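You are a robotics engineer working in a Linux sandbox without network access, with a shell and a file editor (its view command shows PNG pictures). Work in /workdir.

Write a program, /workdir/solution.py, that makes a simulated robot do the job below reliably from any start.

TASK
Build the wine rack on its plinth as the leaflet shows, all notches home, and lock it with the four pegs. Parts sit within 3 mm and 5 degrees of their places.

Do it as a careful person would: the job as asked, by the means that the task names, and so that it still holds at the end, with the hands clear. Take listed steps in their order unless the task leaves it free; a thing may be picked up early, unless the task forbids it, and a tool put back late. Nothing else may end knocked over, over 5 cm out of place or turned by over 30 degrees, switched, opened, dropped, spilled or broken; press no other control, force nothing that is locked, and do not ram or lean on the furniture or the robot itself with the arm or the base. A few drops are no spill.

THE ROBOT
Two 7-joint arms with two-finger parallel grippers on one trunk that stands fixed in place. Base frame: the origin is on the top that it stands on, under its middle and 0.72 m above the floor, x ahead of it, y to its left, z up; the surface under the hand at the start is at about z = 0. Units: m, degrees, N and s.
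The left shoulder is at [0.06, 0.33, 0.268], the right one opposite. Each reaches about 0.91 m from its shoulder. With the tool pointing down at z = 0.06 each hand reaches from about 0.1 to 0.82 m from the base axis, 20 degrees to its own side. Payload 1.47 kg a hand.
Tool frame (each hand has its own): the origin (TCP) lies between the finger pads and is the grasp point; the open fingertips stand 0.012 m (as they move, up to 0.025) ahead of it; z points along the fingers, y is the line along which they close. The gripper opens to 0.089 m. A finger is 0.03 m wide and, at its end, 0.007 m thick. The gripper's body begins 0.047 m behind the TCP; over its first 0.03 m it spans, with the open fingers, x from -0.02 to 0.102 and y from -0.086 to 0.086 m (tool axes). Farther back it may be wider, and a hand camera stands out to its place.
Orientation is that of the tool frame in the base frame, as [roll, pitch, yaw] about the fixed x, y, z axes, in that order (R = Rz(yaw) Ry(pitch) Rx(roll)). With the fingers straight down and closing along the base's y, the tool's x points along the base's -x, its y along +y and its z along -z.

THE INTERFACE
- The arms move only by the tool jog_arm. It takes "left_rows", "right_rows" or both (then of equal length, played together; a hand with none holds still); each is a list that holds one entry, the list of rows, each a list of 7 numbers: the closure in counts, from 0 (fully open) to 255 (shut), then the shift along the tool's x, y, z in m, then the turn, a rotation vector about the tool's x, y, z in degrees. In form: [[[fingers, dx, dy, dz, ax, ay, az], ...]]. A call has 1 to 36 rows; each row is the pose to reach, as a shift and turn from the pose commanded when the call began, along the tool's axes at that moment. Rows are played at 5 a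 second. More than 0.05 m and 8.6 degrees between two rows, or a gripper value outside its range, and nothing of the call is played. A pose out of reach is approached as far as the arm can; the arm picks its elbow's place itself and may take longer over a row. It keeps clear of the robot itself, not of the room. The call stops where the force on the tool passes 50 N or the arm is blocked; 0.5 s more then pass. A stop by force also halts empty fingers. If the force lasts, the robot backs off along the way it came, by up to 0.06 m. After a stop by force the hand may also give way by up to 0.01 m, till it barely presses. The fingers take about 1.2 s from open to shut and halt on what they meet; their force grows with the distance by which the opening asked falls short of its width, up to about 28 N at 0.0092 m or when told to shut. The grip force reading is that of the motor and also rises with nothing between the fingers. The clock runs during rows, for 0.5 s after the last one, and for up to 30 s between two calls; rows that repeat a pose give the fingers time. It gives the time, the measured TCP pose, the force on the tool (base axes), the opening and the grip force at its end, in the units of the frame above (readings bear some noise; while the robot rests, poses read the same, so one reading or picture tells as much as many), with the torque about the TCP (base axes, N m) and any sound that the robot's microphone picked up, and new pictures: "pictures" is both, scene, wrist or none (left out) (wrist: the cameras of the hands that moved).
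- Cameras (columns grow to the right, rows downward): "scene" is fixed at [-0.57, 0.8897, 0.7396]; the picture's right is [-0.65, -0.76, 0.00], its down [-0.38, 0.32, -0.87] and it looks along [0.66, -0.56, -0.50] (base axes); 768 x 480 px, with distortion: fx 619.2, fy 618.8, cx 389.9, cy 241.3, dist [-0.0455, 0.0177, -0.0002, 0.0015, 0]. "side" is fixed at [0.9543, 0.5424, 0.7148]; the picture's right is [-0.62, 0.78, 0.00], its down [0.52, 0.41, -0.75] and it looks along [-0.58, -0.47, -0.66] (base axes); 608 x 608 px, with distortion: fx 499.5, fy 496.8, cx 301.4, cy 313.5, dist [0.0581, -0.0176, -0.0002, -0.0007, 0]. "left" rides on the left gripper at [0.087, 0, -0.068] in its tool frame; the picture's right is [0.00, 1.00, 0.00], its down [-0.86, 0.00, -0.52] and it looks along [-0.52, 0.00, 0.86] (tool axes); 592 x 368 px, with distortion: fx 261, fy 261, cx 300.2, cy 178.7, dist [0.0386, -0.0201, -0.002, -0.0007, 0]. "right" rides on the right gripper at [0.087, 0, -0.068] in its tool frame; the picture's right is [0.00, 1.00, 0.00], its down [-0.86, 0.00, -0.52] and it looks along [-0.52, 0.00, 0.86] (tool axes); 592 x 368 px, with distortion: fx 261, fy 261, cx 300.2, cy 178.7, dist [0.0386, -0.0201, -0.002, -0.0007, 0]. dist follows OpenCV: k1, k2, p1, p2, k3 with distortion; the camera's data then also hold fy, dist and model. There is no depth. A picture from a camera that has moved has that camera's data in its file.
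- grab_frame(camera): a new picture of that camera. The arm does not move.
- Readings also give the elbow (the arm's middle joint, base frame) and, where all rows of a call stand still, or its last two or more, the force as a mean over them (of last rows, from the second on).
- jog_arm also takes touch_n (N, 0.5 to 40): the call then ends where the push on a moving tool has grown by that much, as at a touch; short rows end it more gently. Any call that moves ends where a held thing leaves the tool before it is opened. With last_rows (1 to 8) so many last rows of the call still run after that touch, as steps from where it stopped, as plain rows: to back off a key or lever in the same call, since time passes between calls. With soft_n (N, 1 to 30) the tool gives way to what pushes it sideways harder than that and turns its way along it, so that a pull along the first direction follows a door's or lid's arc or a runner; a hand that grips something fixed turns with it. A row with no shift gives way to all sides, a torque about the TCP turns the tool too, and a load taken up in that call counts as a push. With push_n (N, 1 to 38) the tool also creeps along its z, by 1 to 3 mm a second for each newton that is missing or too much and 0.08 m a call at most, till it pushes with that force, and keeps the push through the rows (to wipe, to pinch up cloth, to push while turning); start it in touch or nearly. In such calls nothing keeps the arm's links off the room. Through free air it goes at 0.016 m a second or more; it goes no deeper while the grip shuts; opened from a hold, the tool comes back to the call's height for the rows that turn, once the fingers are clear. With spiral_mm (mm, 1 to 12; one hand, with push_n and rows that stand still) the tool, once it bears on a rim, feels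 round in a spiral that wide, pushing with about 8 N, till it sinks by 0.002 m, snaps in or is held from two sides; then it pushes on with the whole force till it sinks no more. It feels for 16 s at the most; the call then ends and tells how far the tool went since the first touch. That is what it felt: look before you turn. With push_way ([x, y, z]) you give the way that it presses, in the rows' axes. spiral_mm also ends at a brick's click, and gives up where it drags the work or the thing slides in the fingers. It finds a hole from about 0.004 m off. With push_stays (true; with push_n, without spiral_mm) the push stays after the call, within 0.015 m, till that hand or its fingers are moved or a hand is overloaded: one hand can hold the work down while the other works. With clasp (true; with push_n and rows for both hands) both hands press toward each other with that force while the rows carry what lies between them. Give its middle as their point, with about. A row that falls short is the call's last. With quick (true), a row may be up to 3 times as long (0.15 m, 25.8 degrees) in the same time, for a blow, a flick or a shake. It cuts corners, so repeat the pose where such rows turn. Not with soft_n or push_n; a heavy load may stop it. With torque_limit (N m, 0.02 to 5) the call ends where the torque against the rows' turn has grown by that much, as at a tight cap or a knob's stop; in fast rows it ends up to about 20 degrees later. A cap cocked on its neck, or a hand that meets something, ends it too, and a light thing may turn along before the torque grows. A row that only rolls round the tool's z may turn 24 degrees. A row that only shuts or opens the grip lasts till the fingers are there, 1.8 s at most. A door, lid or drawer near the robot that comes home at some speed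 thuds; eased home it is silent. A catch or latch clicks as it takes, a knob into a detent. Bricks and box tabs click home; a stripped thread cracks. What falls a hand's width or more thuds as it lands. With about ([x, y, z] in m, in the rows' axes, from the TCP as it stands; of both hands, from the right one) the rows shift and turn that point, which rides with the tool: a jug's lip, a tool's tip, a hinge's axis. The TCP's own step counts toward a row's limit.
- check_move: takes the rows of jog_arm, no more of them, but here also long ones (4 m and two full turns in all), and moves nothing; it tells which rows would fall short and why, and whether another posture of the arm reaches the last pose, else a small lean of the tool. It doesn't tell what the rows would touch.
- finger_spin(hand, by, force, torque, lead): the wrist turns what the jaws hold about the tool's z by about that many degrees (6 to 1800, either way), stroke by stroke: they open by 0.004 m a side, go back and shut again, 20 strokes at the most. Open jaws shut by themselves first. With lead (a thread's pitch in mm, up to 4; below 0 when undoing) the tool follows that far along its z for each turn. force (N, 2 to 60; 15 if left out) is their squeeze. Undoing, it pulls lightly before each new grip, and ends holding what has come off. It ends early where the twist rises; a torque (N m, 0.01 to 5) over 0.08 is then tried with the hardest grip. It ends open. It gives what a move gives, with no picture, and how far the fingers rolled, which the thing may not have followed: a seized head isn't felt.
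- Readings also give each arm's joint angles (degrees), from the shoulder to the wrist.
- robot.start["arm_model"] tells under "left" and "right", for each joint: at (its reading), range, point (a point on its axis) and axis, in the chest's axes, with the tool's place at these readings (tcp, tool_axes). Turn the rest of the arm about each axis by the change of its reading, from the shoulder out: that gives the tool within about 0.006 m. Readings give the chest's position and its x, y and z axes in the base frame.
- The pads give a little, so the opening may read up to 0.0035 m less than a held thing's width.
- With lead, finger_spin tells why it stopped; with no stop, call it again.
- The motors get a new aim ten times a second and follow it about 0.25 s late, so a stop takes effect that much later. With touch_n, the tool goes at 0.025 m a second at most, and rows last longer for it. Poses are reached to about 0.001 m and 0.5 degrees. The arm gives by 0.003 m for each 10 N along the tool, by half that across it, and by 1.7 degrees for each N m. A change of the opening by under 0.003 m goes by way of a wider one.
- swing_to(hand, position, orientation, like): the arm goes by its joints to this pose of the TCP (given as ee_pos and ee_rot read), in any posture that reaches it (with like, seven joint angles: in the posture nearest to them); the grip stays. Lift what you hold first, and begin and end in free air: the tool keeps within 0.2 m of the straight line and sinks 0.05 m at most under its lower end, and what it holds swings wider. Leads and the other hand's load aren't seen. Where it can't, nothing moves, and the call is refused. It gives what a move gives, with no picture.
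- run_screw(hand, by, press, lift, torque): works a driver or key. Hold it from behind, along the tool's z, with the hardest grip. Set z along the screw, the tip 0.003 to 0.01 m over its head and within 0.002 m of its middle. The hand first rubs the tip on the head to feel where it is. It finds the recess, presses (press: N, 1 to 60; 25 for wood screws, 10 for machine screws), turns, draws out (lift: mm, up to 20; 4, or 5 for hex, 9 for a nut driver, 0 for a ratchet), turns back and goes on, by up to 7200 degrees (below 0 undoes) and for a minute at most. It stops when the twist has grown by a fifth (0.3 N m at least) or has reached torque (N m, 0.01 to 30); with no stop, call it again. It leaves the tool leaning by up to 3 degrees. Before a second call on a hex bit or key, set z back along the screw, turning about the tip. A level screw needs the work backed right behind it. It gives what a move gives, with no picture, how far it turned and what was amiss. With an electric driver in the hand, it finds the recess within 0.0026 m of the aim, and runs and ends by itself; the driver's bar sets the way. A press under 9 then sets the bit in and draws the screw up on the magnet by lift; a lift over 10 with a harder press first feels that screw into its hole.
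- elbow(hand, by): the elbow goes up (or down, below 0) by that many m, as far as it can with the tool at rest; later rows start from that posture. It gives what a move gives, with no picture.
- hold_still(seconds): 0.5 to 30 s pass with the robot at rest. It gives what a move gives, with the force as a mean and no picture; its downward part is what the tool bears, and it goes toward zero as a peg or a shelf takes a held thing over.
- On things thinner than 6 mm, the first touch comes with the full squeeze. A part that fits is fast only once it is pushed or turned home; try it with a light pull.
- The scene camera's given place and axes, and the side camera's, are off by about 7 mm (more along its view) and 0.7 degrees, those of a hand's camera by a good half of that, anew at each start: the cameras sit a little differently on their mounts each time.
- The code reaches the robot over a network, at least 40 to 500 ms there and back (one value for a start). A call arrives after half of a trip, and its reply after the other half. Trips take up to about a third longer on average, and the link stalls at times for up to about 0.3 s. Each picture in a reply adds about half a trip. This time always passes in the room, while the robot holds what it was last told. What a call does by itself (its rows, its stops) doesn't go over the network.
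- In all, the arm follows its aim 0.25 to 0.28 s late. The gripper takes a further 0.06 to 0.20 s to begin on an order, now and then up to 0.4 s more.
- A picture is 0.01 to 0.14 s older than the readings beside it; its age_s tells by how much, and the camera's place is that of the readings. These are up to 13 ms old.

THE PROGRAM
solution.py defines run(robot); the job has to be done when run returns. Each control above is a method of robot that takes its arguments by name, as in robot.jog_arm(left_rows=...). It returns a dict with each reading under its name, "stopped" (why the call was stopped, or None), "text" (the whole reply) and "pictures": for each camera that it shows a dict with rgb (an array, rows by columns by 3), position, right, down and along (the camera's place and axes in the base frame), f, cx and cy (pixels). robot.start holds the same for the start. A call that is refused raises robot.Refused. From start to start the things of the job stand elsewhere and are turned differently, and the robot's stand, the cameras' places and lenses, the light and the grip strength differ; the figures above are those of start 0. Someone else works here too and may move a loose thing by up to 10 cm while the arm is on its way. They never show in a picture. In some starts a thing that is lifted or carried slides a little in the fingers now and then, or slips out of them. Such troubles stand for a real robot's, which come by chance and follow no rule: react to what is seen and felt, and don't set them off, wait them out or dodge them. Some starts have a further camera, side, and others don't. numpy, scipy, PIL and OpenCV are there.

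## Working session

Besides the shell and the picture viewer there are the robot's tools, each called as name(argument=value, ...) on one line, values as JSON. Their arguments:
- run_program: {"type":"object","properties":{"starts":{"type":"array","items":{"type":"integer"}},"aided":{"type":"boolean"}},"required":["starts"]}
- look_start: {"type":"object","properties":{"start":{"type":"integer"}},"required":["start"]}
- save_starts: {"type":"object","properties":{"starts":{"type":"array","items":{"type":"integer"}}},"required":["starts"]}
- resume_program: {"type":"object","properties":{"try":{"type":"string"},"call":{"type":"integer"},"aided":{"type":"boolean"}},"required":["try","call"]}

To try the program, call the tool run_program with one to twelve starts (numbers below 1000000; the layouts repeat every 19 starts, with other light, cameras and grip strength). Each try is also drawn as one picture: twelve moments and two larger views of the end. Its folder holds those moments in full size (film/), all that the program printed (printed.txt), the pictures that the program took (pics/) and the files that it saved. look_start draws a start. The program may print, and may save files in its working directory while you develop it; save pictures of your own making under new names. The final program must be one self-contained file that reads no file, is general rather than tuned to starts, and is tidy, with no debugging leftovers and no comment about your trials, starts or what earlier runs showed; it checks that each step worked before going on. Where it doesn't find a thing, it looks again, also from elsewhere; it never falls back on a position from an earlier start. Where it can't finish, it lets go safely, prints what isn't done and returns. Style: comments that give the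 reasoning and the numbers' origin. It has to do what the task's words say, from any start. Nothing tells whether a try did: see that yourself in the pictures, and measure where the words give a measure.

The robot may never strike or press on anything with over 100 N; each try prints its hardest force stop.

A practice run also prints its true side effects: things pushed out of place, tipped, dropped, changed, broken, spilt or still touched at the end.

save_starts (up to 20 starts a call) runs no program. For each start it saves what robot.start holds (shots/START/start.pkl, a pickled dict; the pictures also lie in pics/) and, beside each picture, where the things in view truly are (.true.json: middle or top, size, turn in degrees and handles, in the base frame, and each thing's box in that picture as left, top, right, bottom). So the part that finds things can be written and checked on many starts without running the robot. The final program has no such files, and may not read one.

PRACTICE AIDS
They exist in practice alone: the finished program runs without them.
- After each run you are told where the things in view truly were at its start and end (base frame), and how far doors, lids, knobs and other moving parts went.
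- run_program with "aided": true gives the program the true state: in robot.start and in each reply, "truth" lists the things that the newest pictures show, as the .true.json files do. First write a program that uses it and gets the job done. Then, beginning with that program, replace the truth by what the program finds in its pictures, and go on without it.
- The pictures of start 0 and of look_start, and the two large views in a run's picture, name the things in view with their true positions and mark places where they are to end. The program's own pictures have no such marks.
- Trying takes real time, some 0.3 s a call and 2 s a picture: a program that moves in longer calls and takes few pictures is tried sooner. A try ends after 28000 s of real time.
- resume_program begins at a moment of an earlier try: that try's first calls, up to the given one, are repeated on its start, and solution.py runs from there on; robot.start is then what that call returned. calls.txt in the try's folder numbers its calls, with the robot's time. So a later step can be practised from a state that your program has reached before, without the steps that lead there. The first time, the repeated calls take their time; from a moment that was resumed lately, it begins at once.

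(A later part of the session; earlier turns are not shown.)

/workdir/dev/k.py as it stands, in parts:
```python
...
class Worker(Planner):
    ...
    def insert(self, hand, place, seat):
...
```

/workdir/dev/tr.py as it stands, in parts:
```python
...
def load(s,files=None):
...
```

```bash
cd /workdir; cat > /tmp/a.py <<'EOF'
import sys; sys.path.insert(0,'dev')
from tr import *
np.set_printoptions(precision=0,suppress=True,linewidth=200)
R=[]
for s in (1,9,12,14,16,7): R+=[(s,)+r for r in pickle.load(open(f'runs/019_start{s}/rec.pkl','rb'))]
ok=[r for r in R if r[4] is not None]; print(len(R),len(ok))
err=np.array([abs(r[4]-r[3]).max() for r in ok]); print(np.histogram(err,[0,1,2,4,8,16,32,64,400])[0])
for r in ok:
    if abs(r[4]-r[3]).max()>16 or r[6]: print(r[0],r[1][0],r[2],r[3],r[4],'%.1f'%r[5],r[6])
print('refused')
for r in R:
    if r[4] is None: print(r[0],r[1][0],r[2],r[3],r[6][:30])
EOF
python3 /tmp/a.py | head -120
```

```text
1022 1012
[364 232 234 121  43   6   1  11]
1 l [-18.  -8.  -2. 122. -53.  32.  25.] [-36.  21.  -0. 134. -49. -67.  19.] [-104.   70.   92.  145.   -2.  -32.  -70.] 3.1 None
1 r [ 45.   3.  -7. 100. -23. 114.  -9.] [ 16.  -0.   0. 125. -45. 130.  54.] [ 33.  -1. -17. 125. -45. 130.  54.] 2.1 None
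1 r [  10.   -6.   -2.  102. -120.  -84.   87.] [  2.   3.  -1. 120. -54. -69.  85.] [ 40. -23. -23. 127. 123.  45. -92.] 5.7 None
1 r [ 26. -11.   1. 102.  13.  72. -92.] [  64.    3.    0.   76.    0.  101. -144.] [  45.    2.   19.   76.   -1.  101. -143.] 2.0 None
1 r [ 26.  13.   7.  78. -32.  37. -65.] [ -3.  25.   5.  79. -67. -29.  19.] [ -32.   37.   61.   62. -166.  -11.   92.] 4.0 None
9 r [ 58. -12.   5. 137.  77. -62. -53.] [ 38.   3.   2. 133.  -5. -72. -10.] [-35.  36.  95. 133.  -3. -70. -51.] 3.0 None
12 r [ 13. -15.  -0. 123.  14.  28. -87.] [ 32. -10.   0. 145.  28. -43. -20.] [128. -49. -69. 136.  43. -72. -74.] 3.0 None
14 r [ 59. -19. -31. 134. -15.  27. -87.] [ 27.   5.   0. 142.   1. -52.  -1.] [  94.   65. -103.  136.  -28.  -68.   82.] 4.1 None
14 r [  12.  -39.   -1.  117.    3.   82. -100.] [-11. -40.  -0. 132. -58.  22.   2.] [ -84.  -44.   34.  107. -125.  -39.   92.] 4.7 None
14 l [ 29. -20.  -1. 132.  22.  22. -78.] [  12.    7.    0.  138.   45.  -58. -114.] [-96. -58.  78. 146.  -9. -37. -27.] 3.5 None
14 l [  66.   -7.    3.  101.    0.   86. -150.] [ 21.  -1.   1. 105.  16. 102. -57.] [ 38.  -1. -16. 105.  16. 102. -57.] 3.0 None
16 r [  0. -29.   1. 128.  22.  36. 156.] [  2. -16.   0. 144.  41. -40. 149.] [ 46. -21. -36. 141.  49. -49. 131.] 2.6 None
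16 r [-59. -11.  -0.  87.  -6.  96.   1.] [-10.   3.  -0.  99. -11.  61. -57.] [-30.   3.  20.  99. -12.  61. -56.] 2.2 None
7 r [-10. -25.   0.  75.   0. 130. -58.] [-16. -20.   0.  86. -28.  89. -19.] [  8. -21. -15.  84. -38.  94. -13.] 2.2 None
7 r [-36. -38.  -1. 123.  12.  85.  -5.] [-65. -63.  -0. 130.  41. 103. 110.] [ -47.  -34.   -5.  112. -146.  -88.  -67.] 5.2 None
7 l [ 21.   8.  -4. 104.  66.  68.  77.] [-12.  -3.  -0. 123. 104.  59. 147.] [  5.  -3. -17. 123. 104.  58. 146.] 2.5 None
7 r [ 23.  -8.  -1. 115. -40.  30. -61.] [   6.   -4.    0.  139.  -87.  -80. -135.] [ -73.   66.  111.  129. -160.  -26.  -80.] 3.8 None
7 l [  6.   3.   4. 109. -16.  24. -16.] [ 28.  26.   0. 107. -30. -42.  21.] [ 76.  57. -81.  99. -31. -63.  79.] 2.8 None
refused
16 r [-64. -33.  -0. 151.  53.  68. -23.] [-150.  -60.   -0.  149.   66.  170.   66.] it found no way there; nothing
16 r [-107.  -47.    0.  150.   60.  119.   22.] [-150.  -60.   -0.  149.   66.  170.   66.] it found no way there; nothing
16 r [-124.  -53.   -2.  150.   63.  141.   46.] [-150.  -60.   -0.  149.   66.  170.   66.] it found no way there; nothing
16 r [-136.  -57.   -2.  150.   64.  154.   57.] [-150.  -60.   -0.  149.   66.  170.   66.] it found no way there; nothing
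7 r [-10. -25.   0.  75.   0. 130. -58.] [-22. -16.   0.  96. -57.  48.  20.] it found no way there; nothing
7 r [  8. -21. -15.  84. -38.  94. -13.] [-22. -16.   0.  96. -57.  48.  20.] it found no way there; nothing
7 r [ -9. -20.  -0. 110.  -0.  90. -31.] [ 29.  36.   0.  67.   7. 162. -84.] it found no way there; nothing
7 r [ 10.   8.   0.  89.   3. 126. -57.] [ 29.  36.   0.  67.   7. 162. -84.] it found no way there; nothing
7 r [ 20.  22.  -1.  78.   5. 144. -70.] [ 29.  36.   0.  67.   7. 162. -84.] it found no way there; nothing
7 r [ 25.  28.  -1.  73.   6. 153. -77.] [ 29.  36.   0.  67.   7. 162. -84.] it found no way there; nothing
```

```bash
cd /workdir && wc -l src/* dev/*
```

```text
     93 src/10_math.py
     91 src/20_kin.py
    208 src/30_shapes.py
    385 src/40_motion.py
    316 src/50_sight.py
    151 src/55_find.py
    264 src/60_watch.py
    255 src/70_plan.py
    216 src/80_work.py
    137 src/85_build.py
     38 dev/ba0.py
     27 dev/base0.py
     33 dev/base1.py
      3 dev/build.sh
     34 dev/cal.py
      0 dev/cal0.pkl
     25 dev/cal6.pkl
     10 dev/chk_pegs.py
     13 dev/chk_survey.py
      8 dev/draw.py
      8 dev/fit0.pkl
   2116 dev/k.py
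     22 dev/kin0.py
      0 dev/lay
      3 dev/log.sh
     18 dev/mast.py
     21 dev/ortho.py
     21 dev/plan_all.py
     13 dev/plan_pegs.py
     13 dev/refresh_lay.py
     11 dev/sheet.py
     42 dev/sim_plan.py
     13 dev/slides.py
      6 dev/sub.py
    162 dev/tr.py
     12 dev/vw.py
     24 dev/why.py
     11 dev/x_build.py
     71 dev/x_common.py
     26 dev/x_exp.py
      8 dev/x_survey.py
   4928 totalwc: dev/lay: Is a directory
```

```bash
cd /workdir && cat src/10_math.py src/20_kin.py
```

```text
import collections
import contextlib
import functools
import itertools
import math

import cv2
import numpy as np
from scipy.linalg import block_diag
from scipy.spatial.transform import Rotation

X, Y, Z = np.eye(3)
HANDS = ("left", "right")


# ---------------------------------------------------------------- poses
# A pose is a 4 x 4 matrix; lengths are in metres, angles in degrees unless a name says otherwise.

def pose(position=(0, 0, 0), rotation=np.eye(3)):
    t = np.eye(4)
    t[:3, :3], t[:3, 3] = rotation, position
    return t


def shift(x=0.0, y=0.0, z=0.0):
    return pose((x, y, z))


def turn(axis, degrees):
    return pose(rotation=cv2.Rodrigues(np.asarray(axis, float) * math.radians(degrees))[0])


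def twist(v):
    """The pose for a small motion: v holds a shift and a rotation vector in radians."""
    return pose(v[:3], cv2.Rodrigues(np.array(v[3:], float))[0])


def untwist(t):
    return np.r_[t[:3, 3], Rotation.from_matrix(t[:3, :3]).as_rotvec()]


def inverse(t):
    return pose(-t[:3, :3].T @ t[:3, 3], t[:3, :3].T)


def apply(t, points):
    return np.asarray(points, float) @ t[:3, :3].T + t[:3, 3]


def apply_all(poses, points):
    poses = np.asarray(poses)
    return points @ poses[:, :3, :3].transpose(0, 2, 1) + poses[:, None, :3, 3]


def unit(v):
    return v / np.maximum(np.linalg.norm(v, axis=-1, keepdims=True), 1e-12)


def sind(degrees):
    return math.sin(math.radians(degrees))


def cosd(degrees):
    return math.cos(math.radians(degrees))


def flat(x, y, z, yaw):
    return shift(x, y, z) @ turn(Z, yaw)


def yaw_of(t):
    return math.degrees(math.atan2(t[1, 0], t[0, 0]))


def wrap(degrees, period=360.0):
    return (degrees + period / 2) % period - period / 2


def apart(a, b):
    """Distance and angle between two poses."""
    v = untwist(inverse(a) @ b)
    return np.linalg.norm(v[:3]), math.degrees(np.linalg.norm(v[3:]))


def blend(a, b, share):
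    return a @ twist(untwist(inverse(a) @ b) * share)


def other(hand):
    return HANDS[1 - HANDS.index(hand)]


DOWN = pose(rotation=np.diag([1.0, -1.0, -1.0]))  # fingers straight down, hand camera toward +x


# ---------------------------------------------------------------- kinematics

def spin(axis, radians):
    """Rotation matrices about one axis for an array of angles."""
    k = np.cross(np.eye(3), axis)
    a = np.asarray(radians)[..., None, None]
    return np.eye(3) + np.sin(a) * k + (1 - np.cos(a)) * (k @ k)


class Arm:
    """One arm's geometry, taken from arm_model and turned back to all joints at zero (stretched upward).

    The robot's own solver lets the elbow drift on long turns, so postures are chosen here, always with
    the elbow in the upright plane through the shoulder (third joint at zero)."""

    def __init__(self, model, chest):
        self.limits = np.array(model["range"], float)
        t, axes, points = chest, [], []
        for at, point, axis in zip(model["at"], model["point"], model["axis"]):
            axes.append(np.round(t[:3, :3] @ axis))  # at zero each axis lies along one of the base's
            points.append(apply(t, point))
            t = t @ shift(*point) @ turn(unit(np.array(axis)), -at) @ inverse(shift(*point))
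        self.axes, self.points = np.array(axes), np.array(points)
        self.tool = pose(apply(t, model["tcp"]), np.round(t[:3, :3] @ np.array(model["tool_axes"]).T))
        self.shoulder = self.points[1]
        self.upper, self.fore = self.points[3] - self.points[1], self.points[5] - self.points[3]
        self.offset, _, self.length = self.tool[:3, 3] - self.points[5]

    def links(self, q):
        """For postures (n, 7): how each link has moved from its place at zero, (n, 7, 4, 4)."""
        q = np.radians(np.atleast_2d(q))
        out, t = np.zeros((len(q), 7, 4, 4)), np.eye(4)
        for j in range(7):
            step = np.tile(np.eye(4), (len(q), 1, 1))
            step[:, :3, :3] = spin(self.axes[j], q[:, j])
            step[:, :3, 3] = self.points[j] - step[:, :3, :3] @ self.points[j]
            out[:, j] = t = t @ step
        return out

    def forward(self, q):
        return self.links(q)[:, 6] @ self.tool

    def _reach(self, wrist):
        """First, second and fourth joint (radians) for wrist centres, and the cosine of the elbow's bend."""
        d = wrist - self.shoulder
        a, b = np.linalg.norm(self.upper), np.linalg.norm(self.fore)
        lean_a, lean_b = math.atan2(self.upper[0], self.upper[2]), math.atan2(self.fore[0], self.fore[2])
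        cosine = ((d ** 2).sum(-1) - a * a - b * b) / (2 * a * b)
        bend = np.arccos(np.clip(cosine, -1, 1))
        lift = np.arctan2(np.hypot(d[..., 0], d[..., 1]), d[..., 2])
        lift = lift - np.arctan2(b * np.sin(bend), a + b * np.cos(bend))
        return np.arctan2(d[..., 1], d[..., 0]), lift - lean_a, bend + lean_a - lean_b, cosine

    def postures(self, tool):
        """All postures for a tool pose that keep clear of joint ends and singular places.

        The wrist centre lies on a circle round the tool's axis; it is right where the forearm lies in
        the plane of that axis and the centre, which a scan round the circle finds."""
        r, z = tool[:3, :3], tool[:3, 2]

        def trial(angle):
            out = np.cos(angle)[:, None] * r[:, 0] + np.sin(angle)[:, None] * r[:, 1]
            q1, q2, q4, cosine = self._reach(tool[:3, 3] - self.length * z - self.offset * out)
            forearm = np.c_[np.sin(q2 + q4) * np.cos(q1), np.sin(q2 + q4) * np.sin(q1), np.cos(q2 + q4)]
            across = np.cos(angle)[:, None] * r[:, 1] - np.sin(angle)[:, None] * r[:, 0]
            return (forearm * across).sum(1), q1, q2, q4, cosine, forearm, out, across

        angle = np.linspace(-np.pi, np.pi, 121) + 1e-4
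        miss = trial(angle)[0]
        i = np.flatnonzero(miss[:-1] * miss[1:] < 0)
        angle = angle[i] + (angle[1] - angle[0]) * miss[i] / (miss[i] - miss[i + 1])
        miss, q1, q2, q4, cosine, forearm, out, across = trial(angle)
        level = np.c_[-np.sin(q1), np.cos(q1), 0 * q1]
        q5 = np.arctan2((np.cross(level, across) * forearm).sum(1), (level * across).sum(1))
        q6 = np.arctan2(-(forearm * out).sum(1), forearm @ z)
        q7 = math.atan2(self.tool[1, 0], self.tool[0, 0]) + angle
        q = np.degrees(np.c_[q1, q2, 0 * q1, q4, q5, q6, -q7]) * self.axes.sum(1)
        q[:, 6] = wrap(q[:, 6])
        good = (cosine < 0.965) & (cosine > -1) & (abs(miss) < 0.01) & (abs(q[:, 5]) > 12)  # elbow bent by 15
        good &= abs(q[:, 4]) < 130  # with the forearm rolled right over, swing_to often finds no way
        good &= ((q > self.limits[:, 0] + 6) & (q < self.limits[:, 1] - 6)).all(1)
        return q[good]

    def posture(self, tool, near=None):
        """The posture nearest to another, else the one with the least rolled forearm; None out of reach."""
        found = self.postures(tool)
        if not len(found):
            return None
        return found[np.argmin(abs(found[:, 4]) if near is None else abs(found - near).sum(1))]
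```

```bash
cd /workdir && cat src/30_shapes.py
```

```text
# ---------------------------------------------------------------- the things
# All sizes were measured in rectified close-ups from the hand cameras. A wooden part has x along it, y across
# its thickness and z up, with the origin in the middle of its lower side.

THICK = 0.014
NOTCH_WIDTH, NOTCH_DEPTH = 0.0146, 0.0105
RAIL_SPAN, SIDE_SPAN = 0.148, 0.065  # from the middle to the notches, on a rail and on the short parts
PLINTH_TOP, GROOVE_FLOOR = 0.021, 0.013
HOLDER_FLOOR = 0.006
PEG_SHAFT, PEG_HEAD, PEG_RADIUS = 0.040, 0.014, 0.009
LEAFLET_UP = np.array([0, 0.5, 0.866])


def line_marks(a, b, face, other_face, step):
    """Marks along a straight edge: rows of point, direction and the normals of the two faces that meet there."""
    a, b = np.array(a, float), np.array(b, float)
    count = max(2, round(np.linalg.norm(b - a) / step))
    return [np.r_[a + (b - a) * (i + 0.7) / (count + 0.4), unit(b - a), face, other_face] for i in range(count)]


def prism_marks(outline, y0, y1, step):
    """Marks on the edges of an outline in x and z (counter-clockwise) that is drawn out from y0 to y1."""
    corners = np.array([(x, 0.0, z) for x, z in outline])
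    normals = np.cross(Y, unit(np.roll(corners, -1, 0) - corners))
    marks = []
    for a, b, normal, before in zip(corners, np.roll(corners, -1, 0), normals, np.roll(normals, 1, 0)):
        marks += line_marks(a + y0 * Y, b + y0 * Y, normal, -Y, step)
        marks += line_marks(a + y1 * Y, b + y1 * Y, normal, Y, step)
        if normal @ before < 0.9:  # a real corner, not a facet of a curve
            marks += line_marks(a + y0 * Y, a + y1 * Y, normal, before, min(step, (y1 - y0) / 3))
    return marks


def box_marks(box, step):
    x0, x1, y0, y1, z0, z1 = box
    return prism_marks([(x0, z0), (x1, z0), (x1, z1), (x0, z1)], y0, y1, step)


def hole_marks(x, y, z, radius=0.004):
    outward = [np.array([math.cos(a), math.sin(a), 0]) for a in np.arange(8) * np.pi / 4]
    return [np.r_[np.array([x, y, z]) + radius * d, np.cross(Z, d), Z, -d] for d in outward]


class Shape:
    """A kind of thing: its colour, marks on its edges for the cameras, and boxes that fill it."""

    def __init__(self, name, colour, marks, boxes):
        self.name, self.colour, self.marks = name, colour, np.array(marks)
        self.boxes = np.array(boxes, float).reshape(-1, 3, 2)
        self.low, self.high = self.boxes[..., 0].min(0), self.boxes[..., 1].max(0)
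        self.middle, self.bounds = (self.low + self.high) / 2, np.c_[self.low, self.high]

    def marks_from(self, eye):
        return self.marks[(((eye - self.marks[:, :3])[:, None] * self.marks[:, 6:].reshape(-1, 2, 3)).sum(2) > 0).any(1)]

    def distance(self, points):
        """Distance of points in the shape's own frame from it, below zero inside."""
        over = np.maximum(self.boxes[..., 0] - points[..., None, :], points[..., None, :] - self.boxes[..., 1])
        return (np.linalg.norm(np.maximum(over, 0), axis=-1) + np.minimum(over.max(-1), 0)).min(-1)

    def balls(self):
        """Balls (x, y, z, radius) that stand for the part while it is carried."""
        xs = np.linspace(self.low[0] + 0.006, self.high[0] - 0.006, round(self.high[0] / 0.009))
        zs = np.linspace(0.006, self.high[2] - 0.006, round(self.high[2] / 0.02) + 1)
        points = np.array([(x, 0, z) for x in xs for z in zs])
        points = points[self.distance(points) < 0]
        return np.c_[points, np.full(len(points), THICK / 2)]


class Peg(Shape):
    """Round about z, with the origin under the head and the tip toward -z."""

    OUTLINE = np.array([(0, -0.0395), (0.0024, -0.0395), (0.0036, -0.030), (0.0036, 0), (PEG_RADIUS, 0),
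                        (PEG_RADIUS, 0.0115), (0.0065, PEG_HEAD), (0, PEG_HEAD)])  # radius and height

    def __init__(self):
        head = [(-x, x, -y, y, 0, z) for x, y, z in ((0.0084, 0.0032, 0.0115), (0.0032, 0.0084, 0.0115),
                                                     (0.0063, 0.0063, 0.0115), (0.0046, 0.0046, PEG_HEAD))]
        super().__init__("peg", "yellow", [], [(-0.0025, 0.0025, -0.0025, 0.0025, -PEG_SHAFT, 0)] + head)

    def marks_from(self, eye):
        """A round thing's outline moves with the eye: two lines along shaft and head, and stretches of the rims."""
        toward = unit(eye * (1, 1, 0))
        side, marks = np.cross(Z, toward), []
        if np.linalg.norm(eye[:2]) > 0.3 * abs(eye[2]):  # seen end on, the lines shrink to nothing
            for ((r0, z0), (r1, z1)), s in itertools.product(self.OUTLINE[[[1, 2], [2, 3], [4, 5]]], (side, -side)):
                marks += line_marks(r0 * s + z0 * Z, r1 * s + z1 * Z, toward, unit(s - 0.5 * toward), 0.003)
        normals = unit(np.diff(self.OUTLINE, axis=0)[:, ::-1] * (1, -1))
        for i in (1, 4, 5, 6):
            for angle in np.linspace(0, 2 * np.pi, 8 if i == 1 else 18, endpoint=False):
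                section = np.array([toward * math.cos(angle) + side * math.sin(angle), Z])
                point, faces = self.OUTLINE[i] @ section, normals[i - 1:i + 1] @ section
                if np.prod(faces @ (eye - point)) < 0:  # one face shows and the other does not
                    marks.append(np.r_[point, np.cross(Z, section[0]), faces.ravel()])
        return np.reshape(marks, (-1, 12))

    def balls(self):
        return np.array([(0, 0, 0.007, 0.009)] + [(0, 0, z, 0.0037) for z in np.linspace(-0.036, -0.004, 6)])


def wooden_part(name, colour, half, height, span, below, above, bevel=False, scallops=(), holes=False):
    """A board of the kit, from its half length and height and what is cut into it."""
    a, b = span - NOTCH_WIDTH / 2, span + NOTCH_WIDTH / 2
    lower = [(a, 0), (a, NOTCH_DEPTH), (b, NOTCH_DEPTH), (b, 0)] if below else []
    upper = [(b, height), (b, height - NOTCH_DEPTH), (a, height - NOTCH_DEPTH), (a, height)] if above else []
    end = [(half, 0), (half, height - 0.010), (half - 0.0118, height)] if bevel else [(half, 0), (half, height)]
    right = lower + end + upper
    radius, rim = 0.0408, 0.0353  # a scallop is 70.6 mm wide and 20.3 mm deep
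    arcs = [(c + x, height - 0.0203 + radius - math.sqrt(radius ** 2 - x * x))
            for c in scallops for x in np.linspace(rim, -rim, 7)]
    marks = prism_marks(right + arcs + [(-x, z) for x, z in right[::-1]], -THICK / 2, THICK / 2, 0.008)
    web = (NOTCH_DEPTH * below, height - NOTCH_DEPTH * above)
    pieces = [(-a, a, 0, height - 0.020 * bool(scallops))]
    for s in (-1, 1):
        pieces += [(*sorted((s * a, s * b)), *web), (*sorted((s * b, s * half)), 0, height - 0.005 * bevel)]
        if scallops:
            pieces += [(*sorted((s * x0, s * x1)), 0, z) for x0, x1, z in
                       ((0.0353, 0.0538, height), (0.025, 0.064, 0.032), (0.1244, a, height), (0.114, a, 0.032))]
        if holes:
            marks += hole_marks(s * span, 0, web[1])
    return Shape(name, colour, marks, [(x0, x1, -THICK / 2, THICK / 2, z0, z1) for x0, x1, z0, z1 in pieces])


def plinth_shape():
    """x runs along the rails. The grooves are 15 x 181 mm."""
    marks = box_marks((-0.178, 0.178, -0.104, 0.104, 0, PLINTH_TOP), 0.012)
    boxes = [(-0.178, 0.178, -0.104, 0.104, 0, GROOVE_FLOOR), (-0.1404, 0.1404, -0.104, 0.104, 0, PLINTH_TOP)]
    for s in (-1, 1):
        boxes += [(*sorted((s * 0.1556, s * 0.178)), -0.104, 0.104, 0, PLINTH_TOP),
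                  (-0.178, 0.178, *sorted((s * 0.0906, s * 0.104)), 0, PLINTH_TOP)]
        for t in (-1, 1):
            x, y = s * RAIL_SPAN, t * 0.0906
            marks += line_marks((x - 0.0076, y, PLINTH_TOP), (x + 0.0076, y, PLINTH_TOP), Z, -t * Y, 0.005)
    return Shape("plinth", "yellow", marks, boxes)


def leaflet_shape():
    """A 423 x 305 mm board that leans back (toward +y) at 60 degrees from its lower edge, on a foot."""
    up = LEAFLET_UP
    face, half, top = np.cross(X, up), 0.2115 * X, 0.305 * up
    marks = line_marks(-half, half, face, -up, 0.02) + line_marks(top - half, top + half, face, up, 0.02)
    marks += line_marks(half, top + half, face, X, 0.02) + line_marks(-half, top - half, face, -X, 0.02)
    boxes = [(-0.212, 0.212, z * 0.577, 0.192 - 0.13 * z, z, z + 0.0102) for z in np.arange(26) * 0.0102]
    return Shape("leaflet", "white", marks, boxes)


def bench_shape():
    """The table (1.30 x 0.78 m) with the wall at its +x end and the 0.15 m partition along its +y side.

    Behind the partition there is another table, whose things are lower than it."""
    marks = line_marks((-0.65, -0.391, 0), (0.65, -0.391, 0), Z, -Y, 0.04)
    marks += line_marks((-0.65, 0.391, 0), (0.65, 0.391, 0), Z, Y, 0.04)
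    marks += line_marks((-0.65, -0.391, 0), (-0.65, 0.391, 0), Z, -X, 0.04)
    marks += line_marks((0.65, -0.391, 0), (0.65, 0.391, 0), Z, X, 0.04)
    return Shape("bench", "table", marks, [(-0.65, 0.65, -0.391, 0.391, -0.2, 0), (-0.65, 0.66, 0.391, 0.41, 0, 0.15),
                                           (0.68, 1.0, -2, 2, -0.2, 2), (-0.65, 0.66, 0.41, 1.0, -0.2, 0.0)])


def holder_shape(name, slots, pitch, lug_at, lug_top):
    """A plate with two rows of lugs (16 mm wide, at y = +-lug_at) between which parts stand."""
    half, side = (slots - 1) * pitch / 2 + 0.016, lug_at + 0.008
    boxes = [(-half, half, -side, side, 0, HOLDER_FLOOR)]
    walls = [-half] + [(i - (slots - 1) / 2) * pitch + s * 0.0082 for i in range(slots) for s in (-1, 1)] + [half]
    boxes += [(x0, x1, y - 0.008, y + 0.008, HOLDER_FLOOR, lug_top)
              for x0, x1 in zip(walls[::2], walls[1::2]) for y in (-lug_at, lug_at)]
    marks = box_marks(boxes[0], 0.015) + [m for b in boxes[1:] for m in box_marks(b, 0.02) if m[2] > lug_top - 1e-6]
    return Shape(name, "grey", marks, boxes)


RUNNER = wooden_part("runner", "red", 0.090, 0.030, SIDE_SPAN, False, True)
PANEL = wooden_part("side panel", "red", 0.090, 0.106, SIDE_SPAN, True, True)
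BAR = wooden_part("top bar", "brown", 0.090, 0.034, SIDE_SPAN, True, False, bevel=True, holes=True)
RAIL = wooden_part("rail", "yellow", 0.172, 0.044, RAIL_SPAN, True, True, scallops=(0.0891, 0, -0.0891), holes=True)
PEG, PLINTH, LEAFLET, BENCH = Peg(), plinth_shape(), leaflet_shape(), bench_shape()
BLOCK = Shape("peg block", "grey", box_marks((-0.1, 0.1, -0.014, 0.014, 0, 0.032), 0.012),
              [(-0.1, 0.1, -0.014, 0.014, 0, 0.032)])
HOLDERS = (holder_shape("rail holder", 6, 0.042, 0.092, 0.017), holder_shape("bar holder", 4, 0.042, 0.042, 0.014),
           holder_shape("panel holder", 4, 0.052, 0.042, 0.028))
LAYERS = (RUNNER, RAIL, PANEL, RAIL, PANEL, RAIL, BAR)  # steps 2 to 8 of the leaflet, two parts each


class Body:
    """One thing in the room. Once it is built in, it has the plinth as its base and moves with that."""

    def __init__(self, shape, where, base=None):
        self.shape, self.base, self.pose = shape, base, where

    @property
    def pose(self):
        return self.on_base if self.base is None else self.base.pose @ self.on_base

    @pose.setter
    def pose(self, where):
        self.on_base = where if self.base is None else inverse(self.base.pose) @ where

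    @property
    def middle(self):
        return apply(self.pose, self.shape.middle)

    def distance(self, points):
        return self.shape.distance(apply(inverse(self.pose), points))

    def __str__(self):
        return "%s at (%.3f, %.3f, %.3f)" % (self.shape.name, *self.middle)
```

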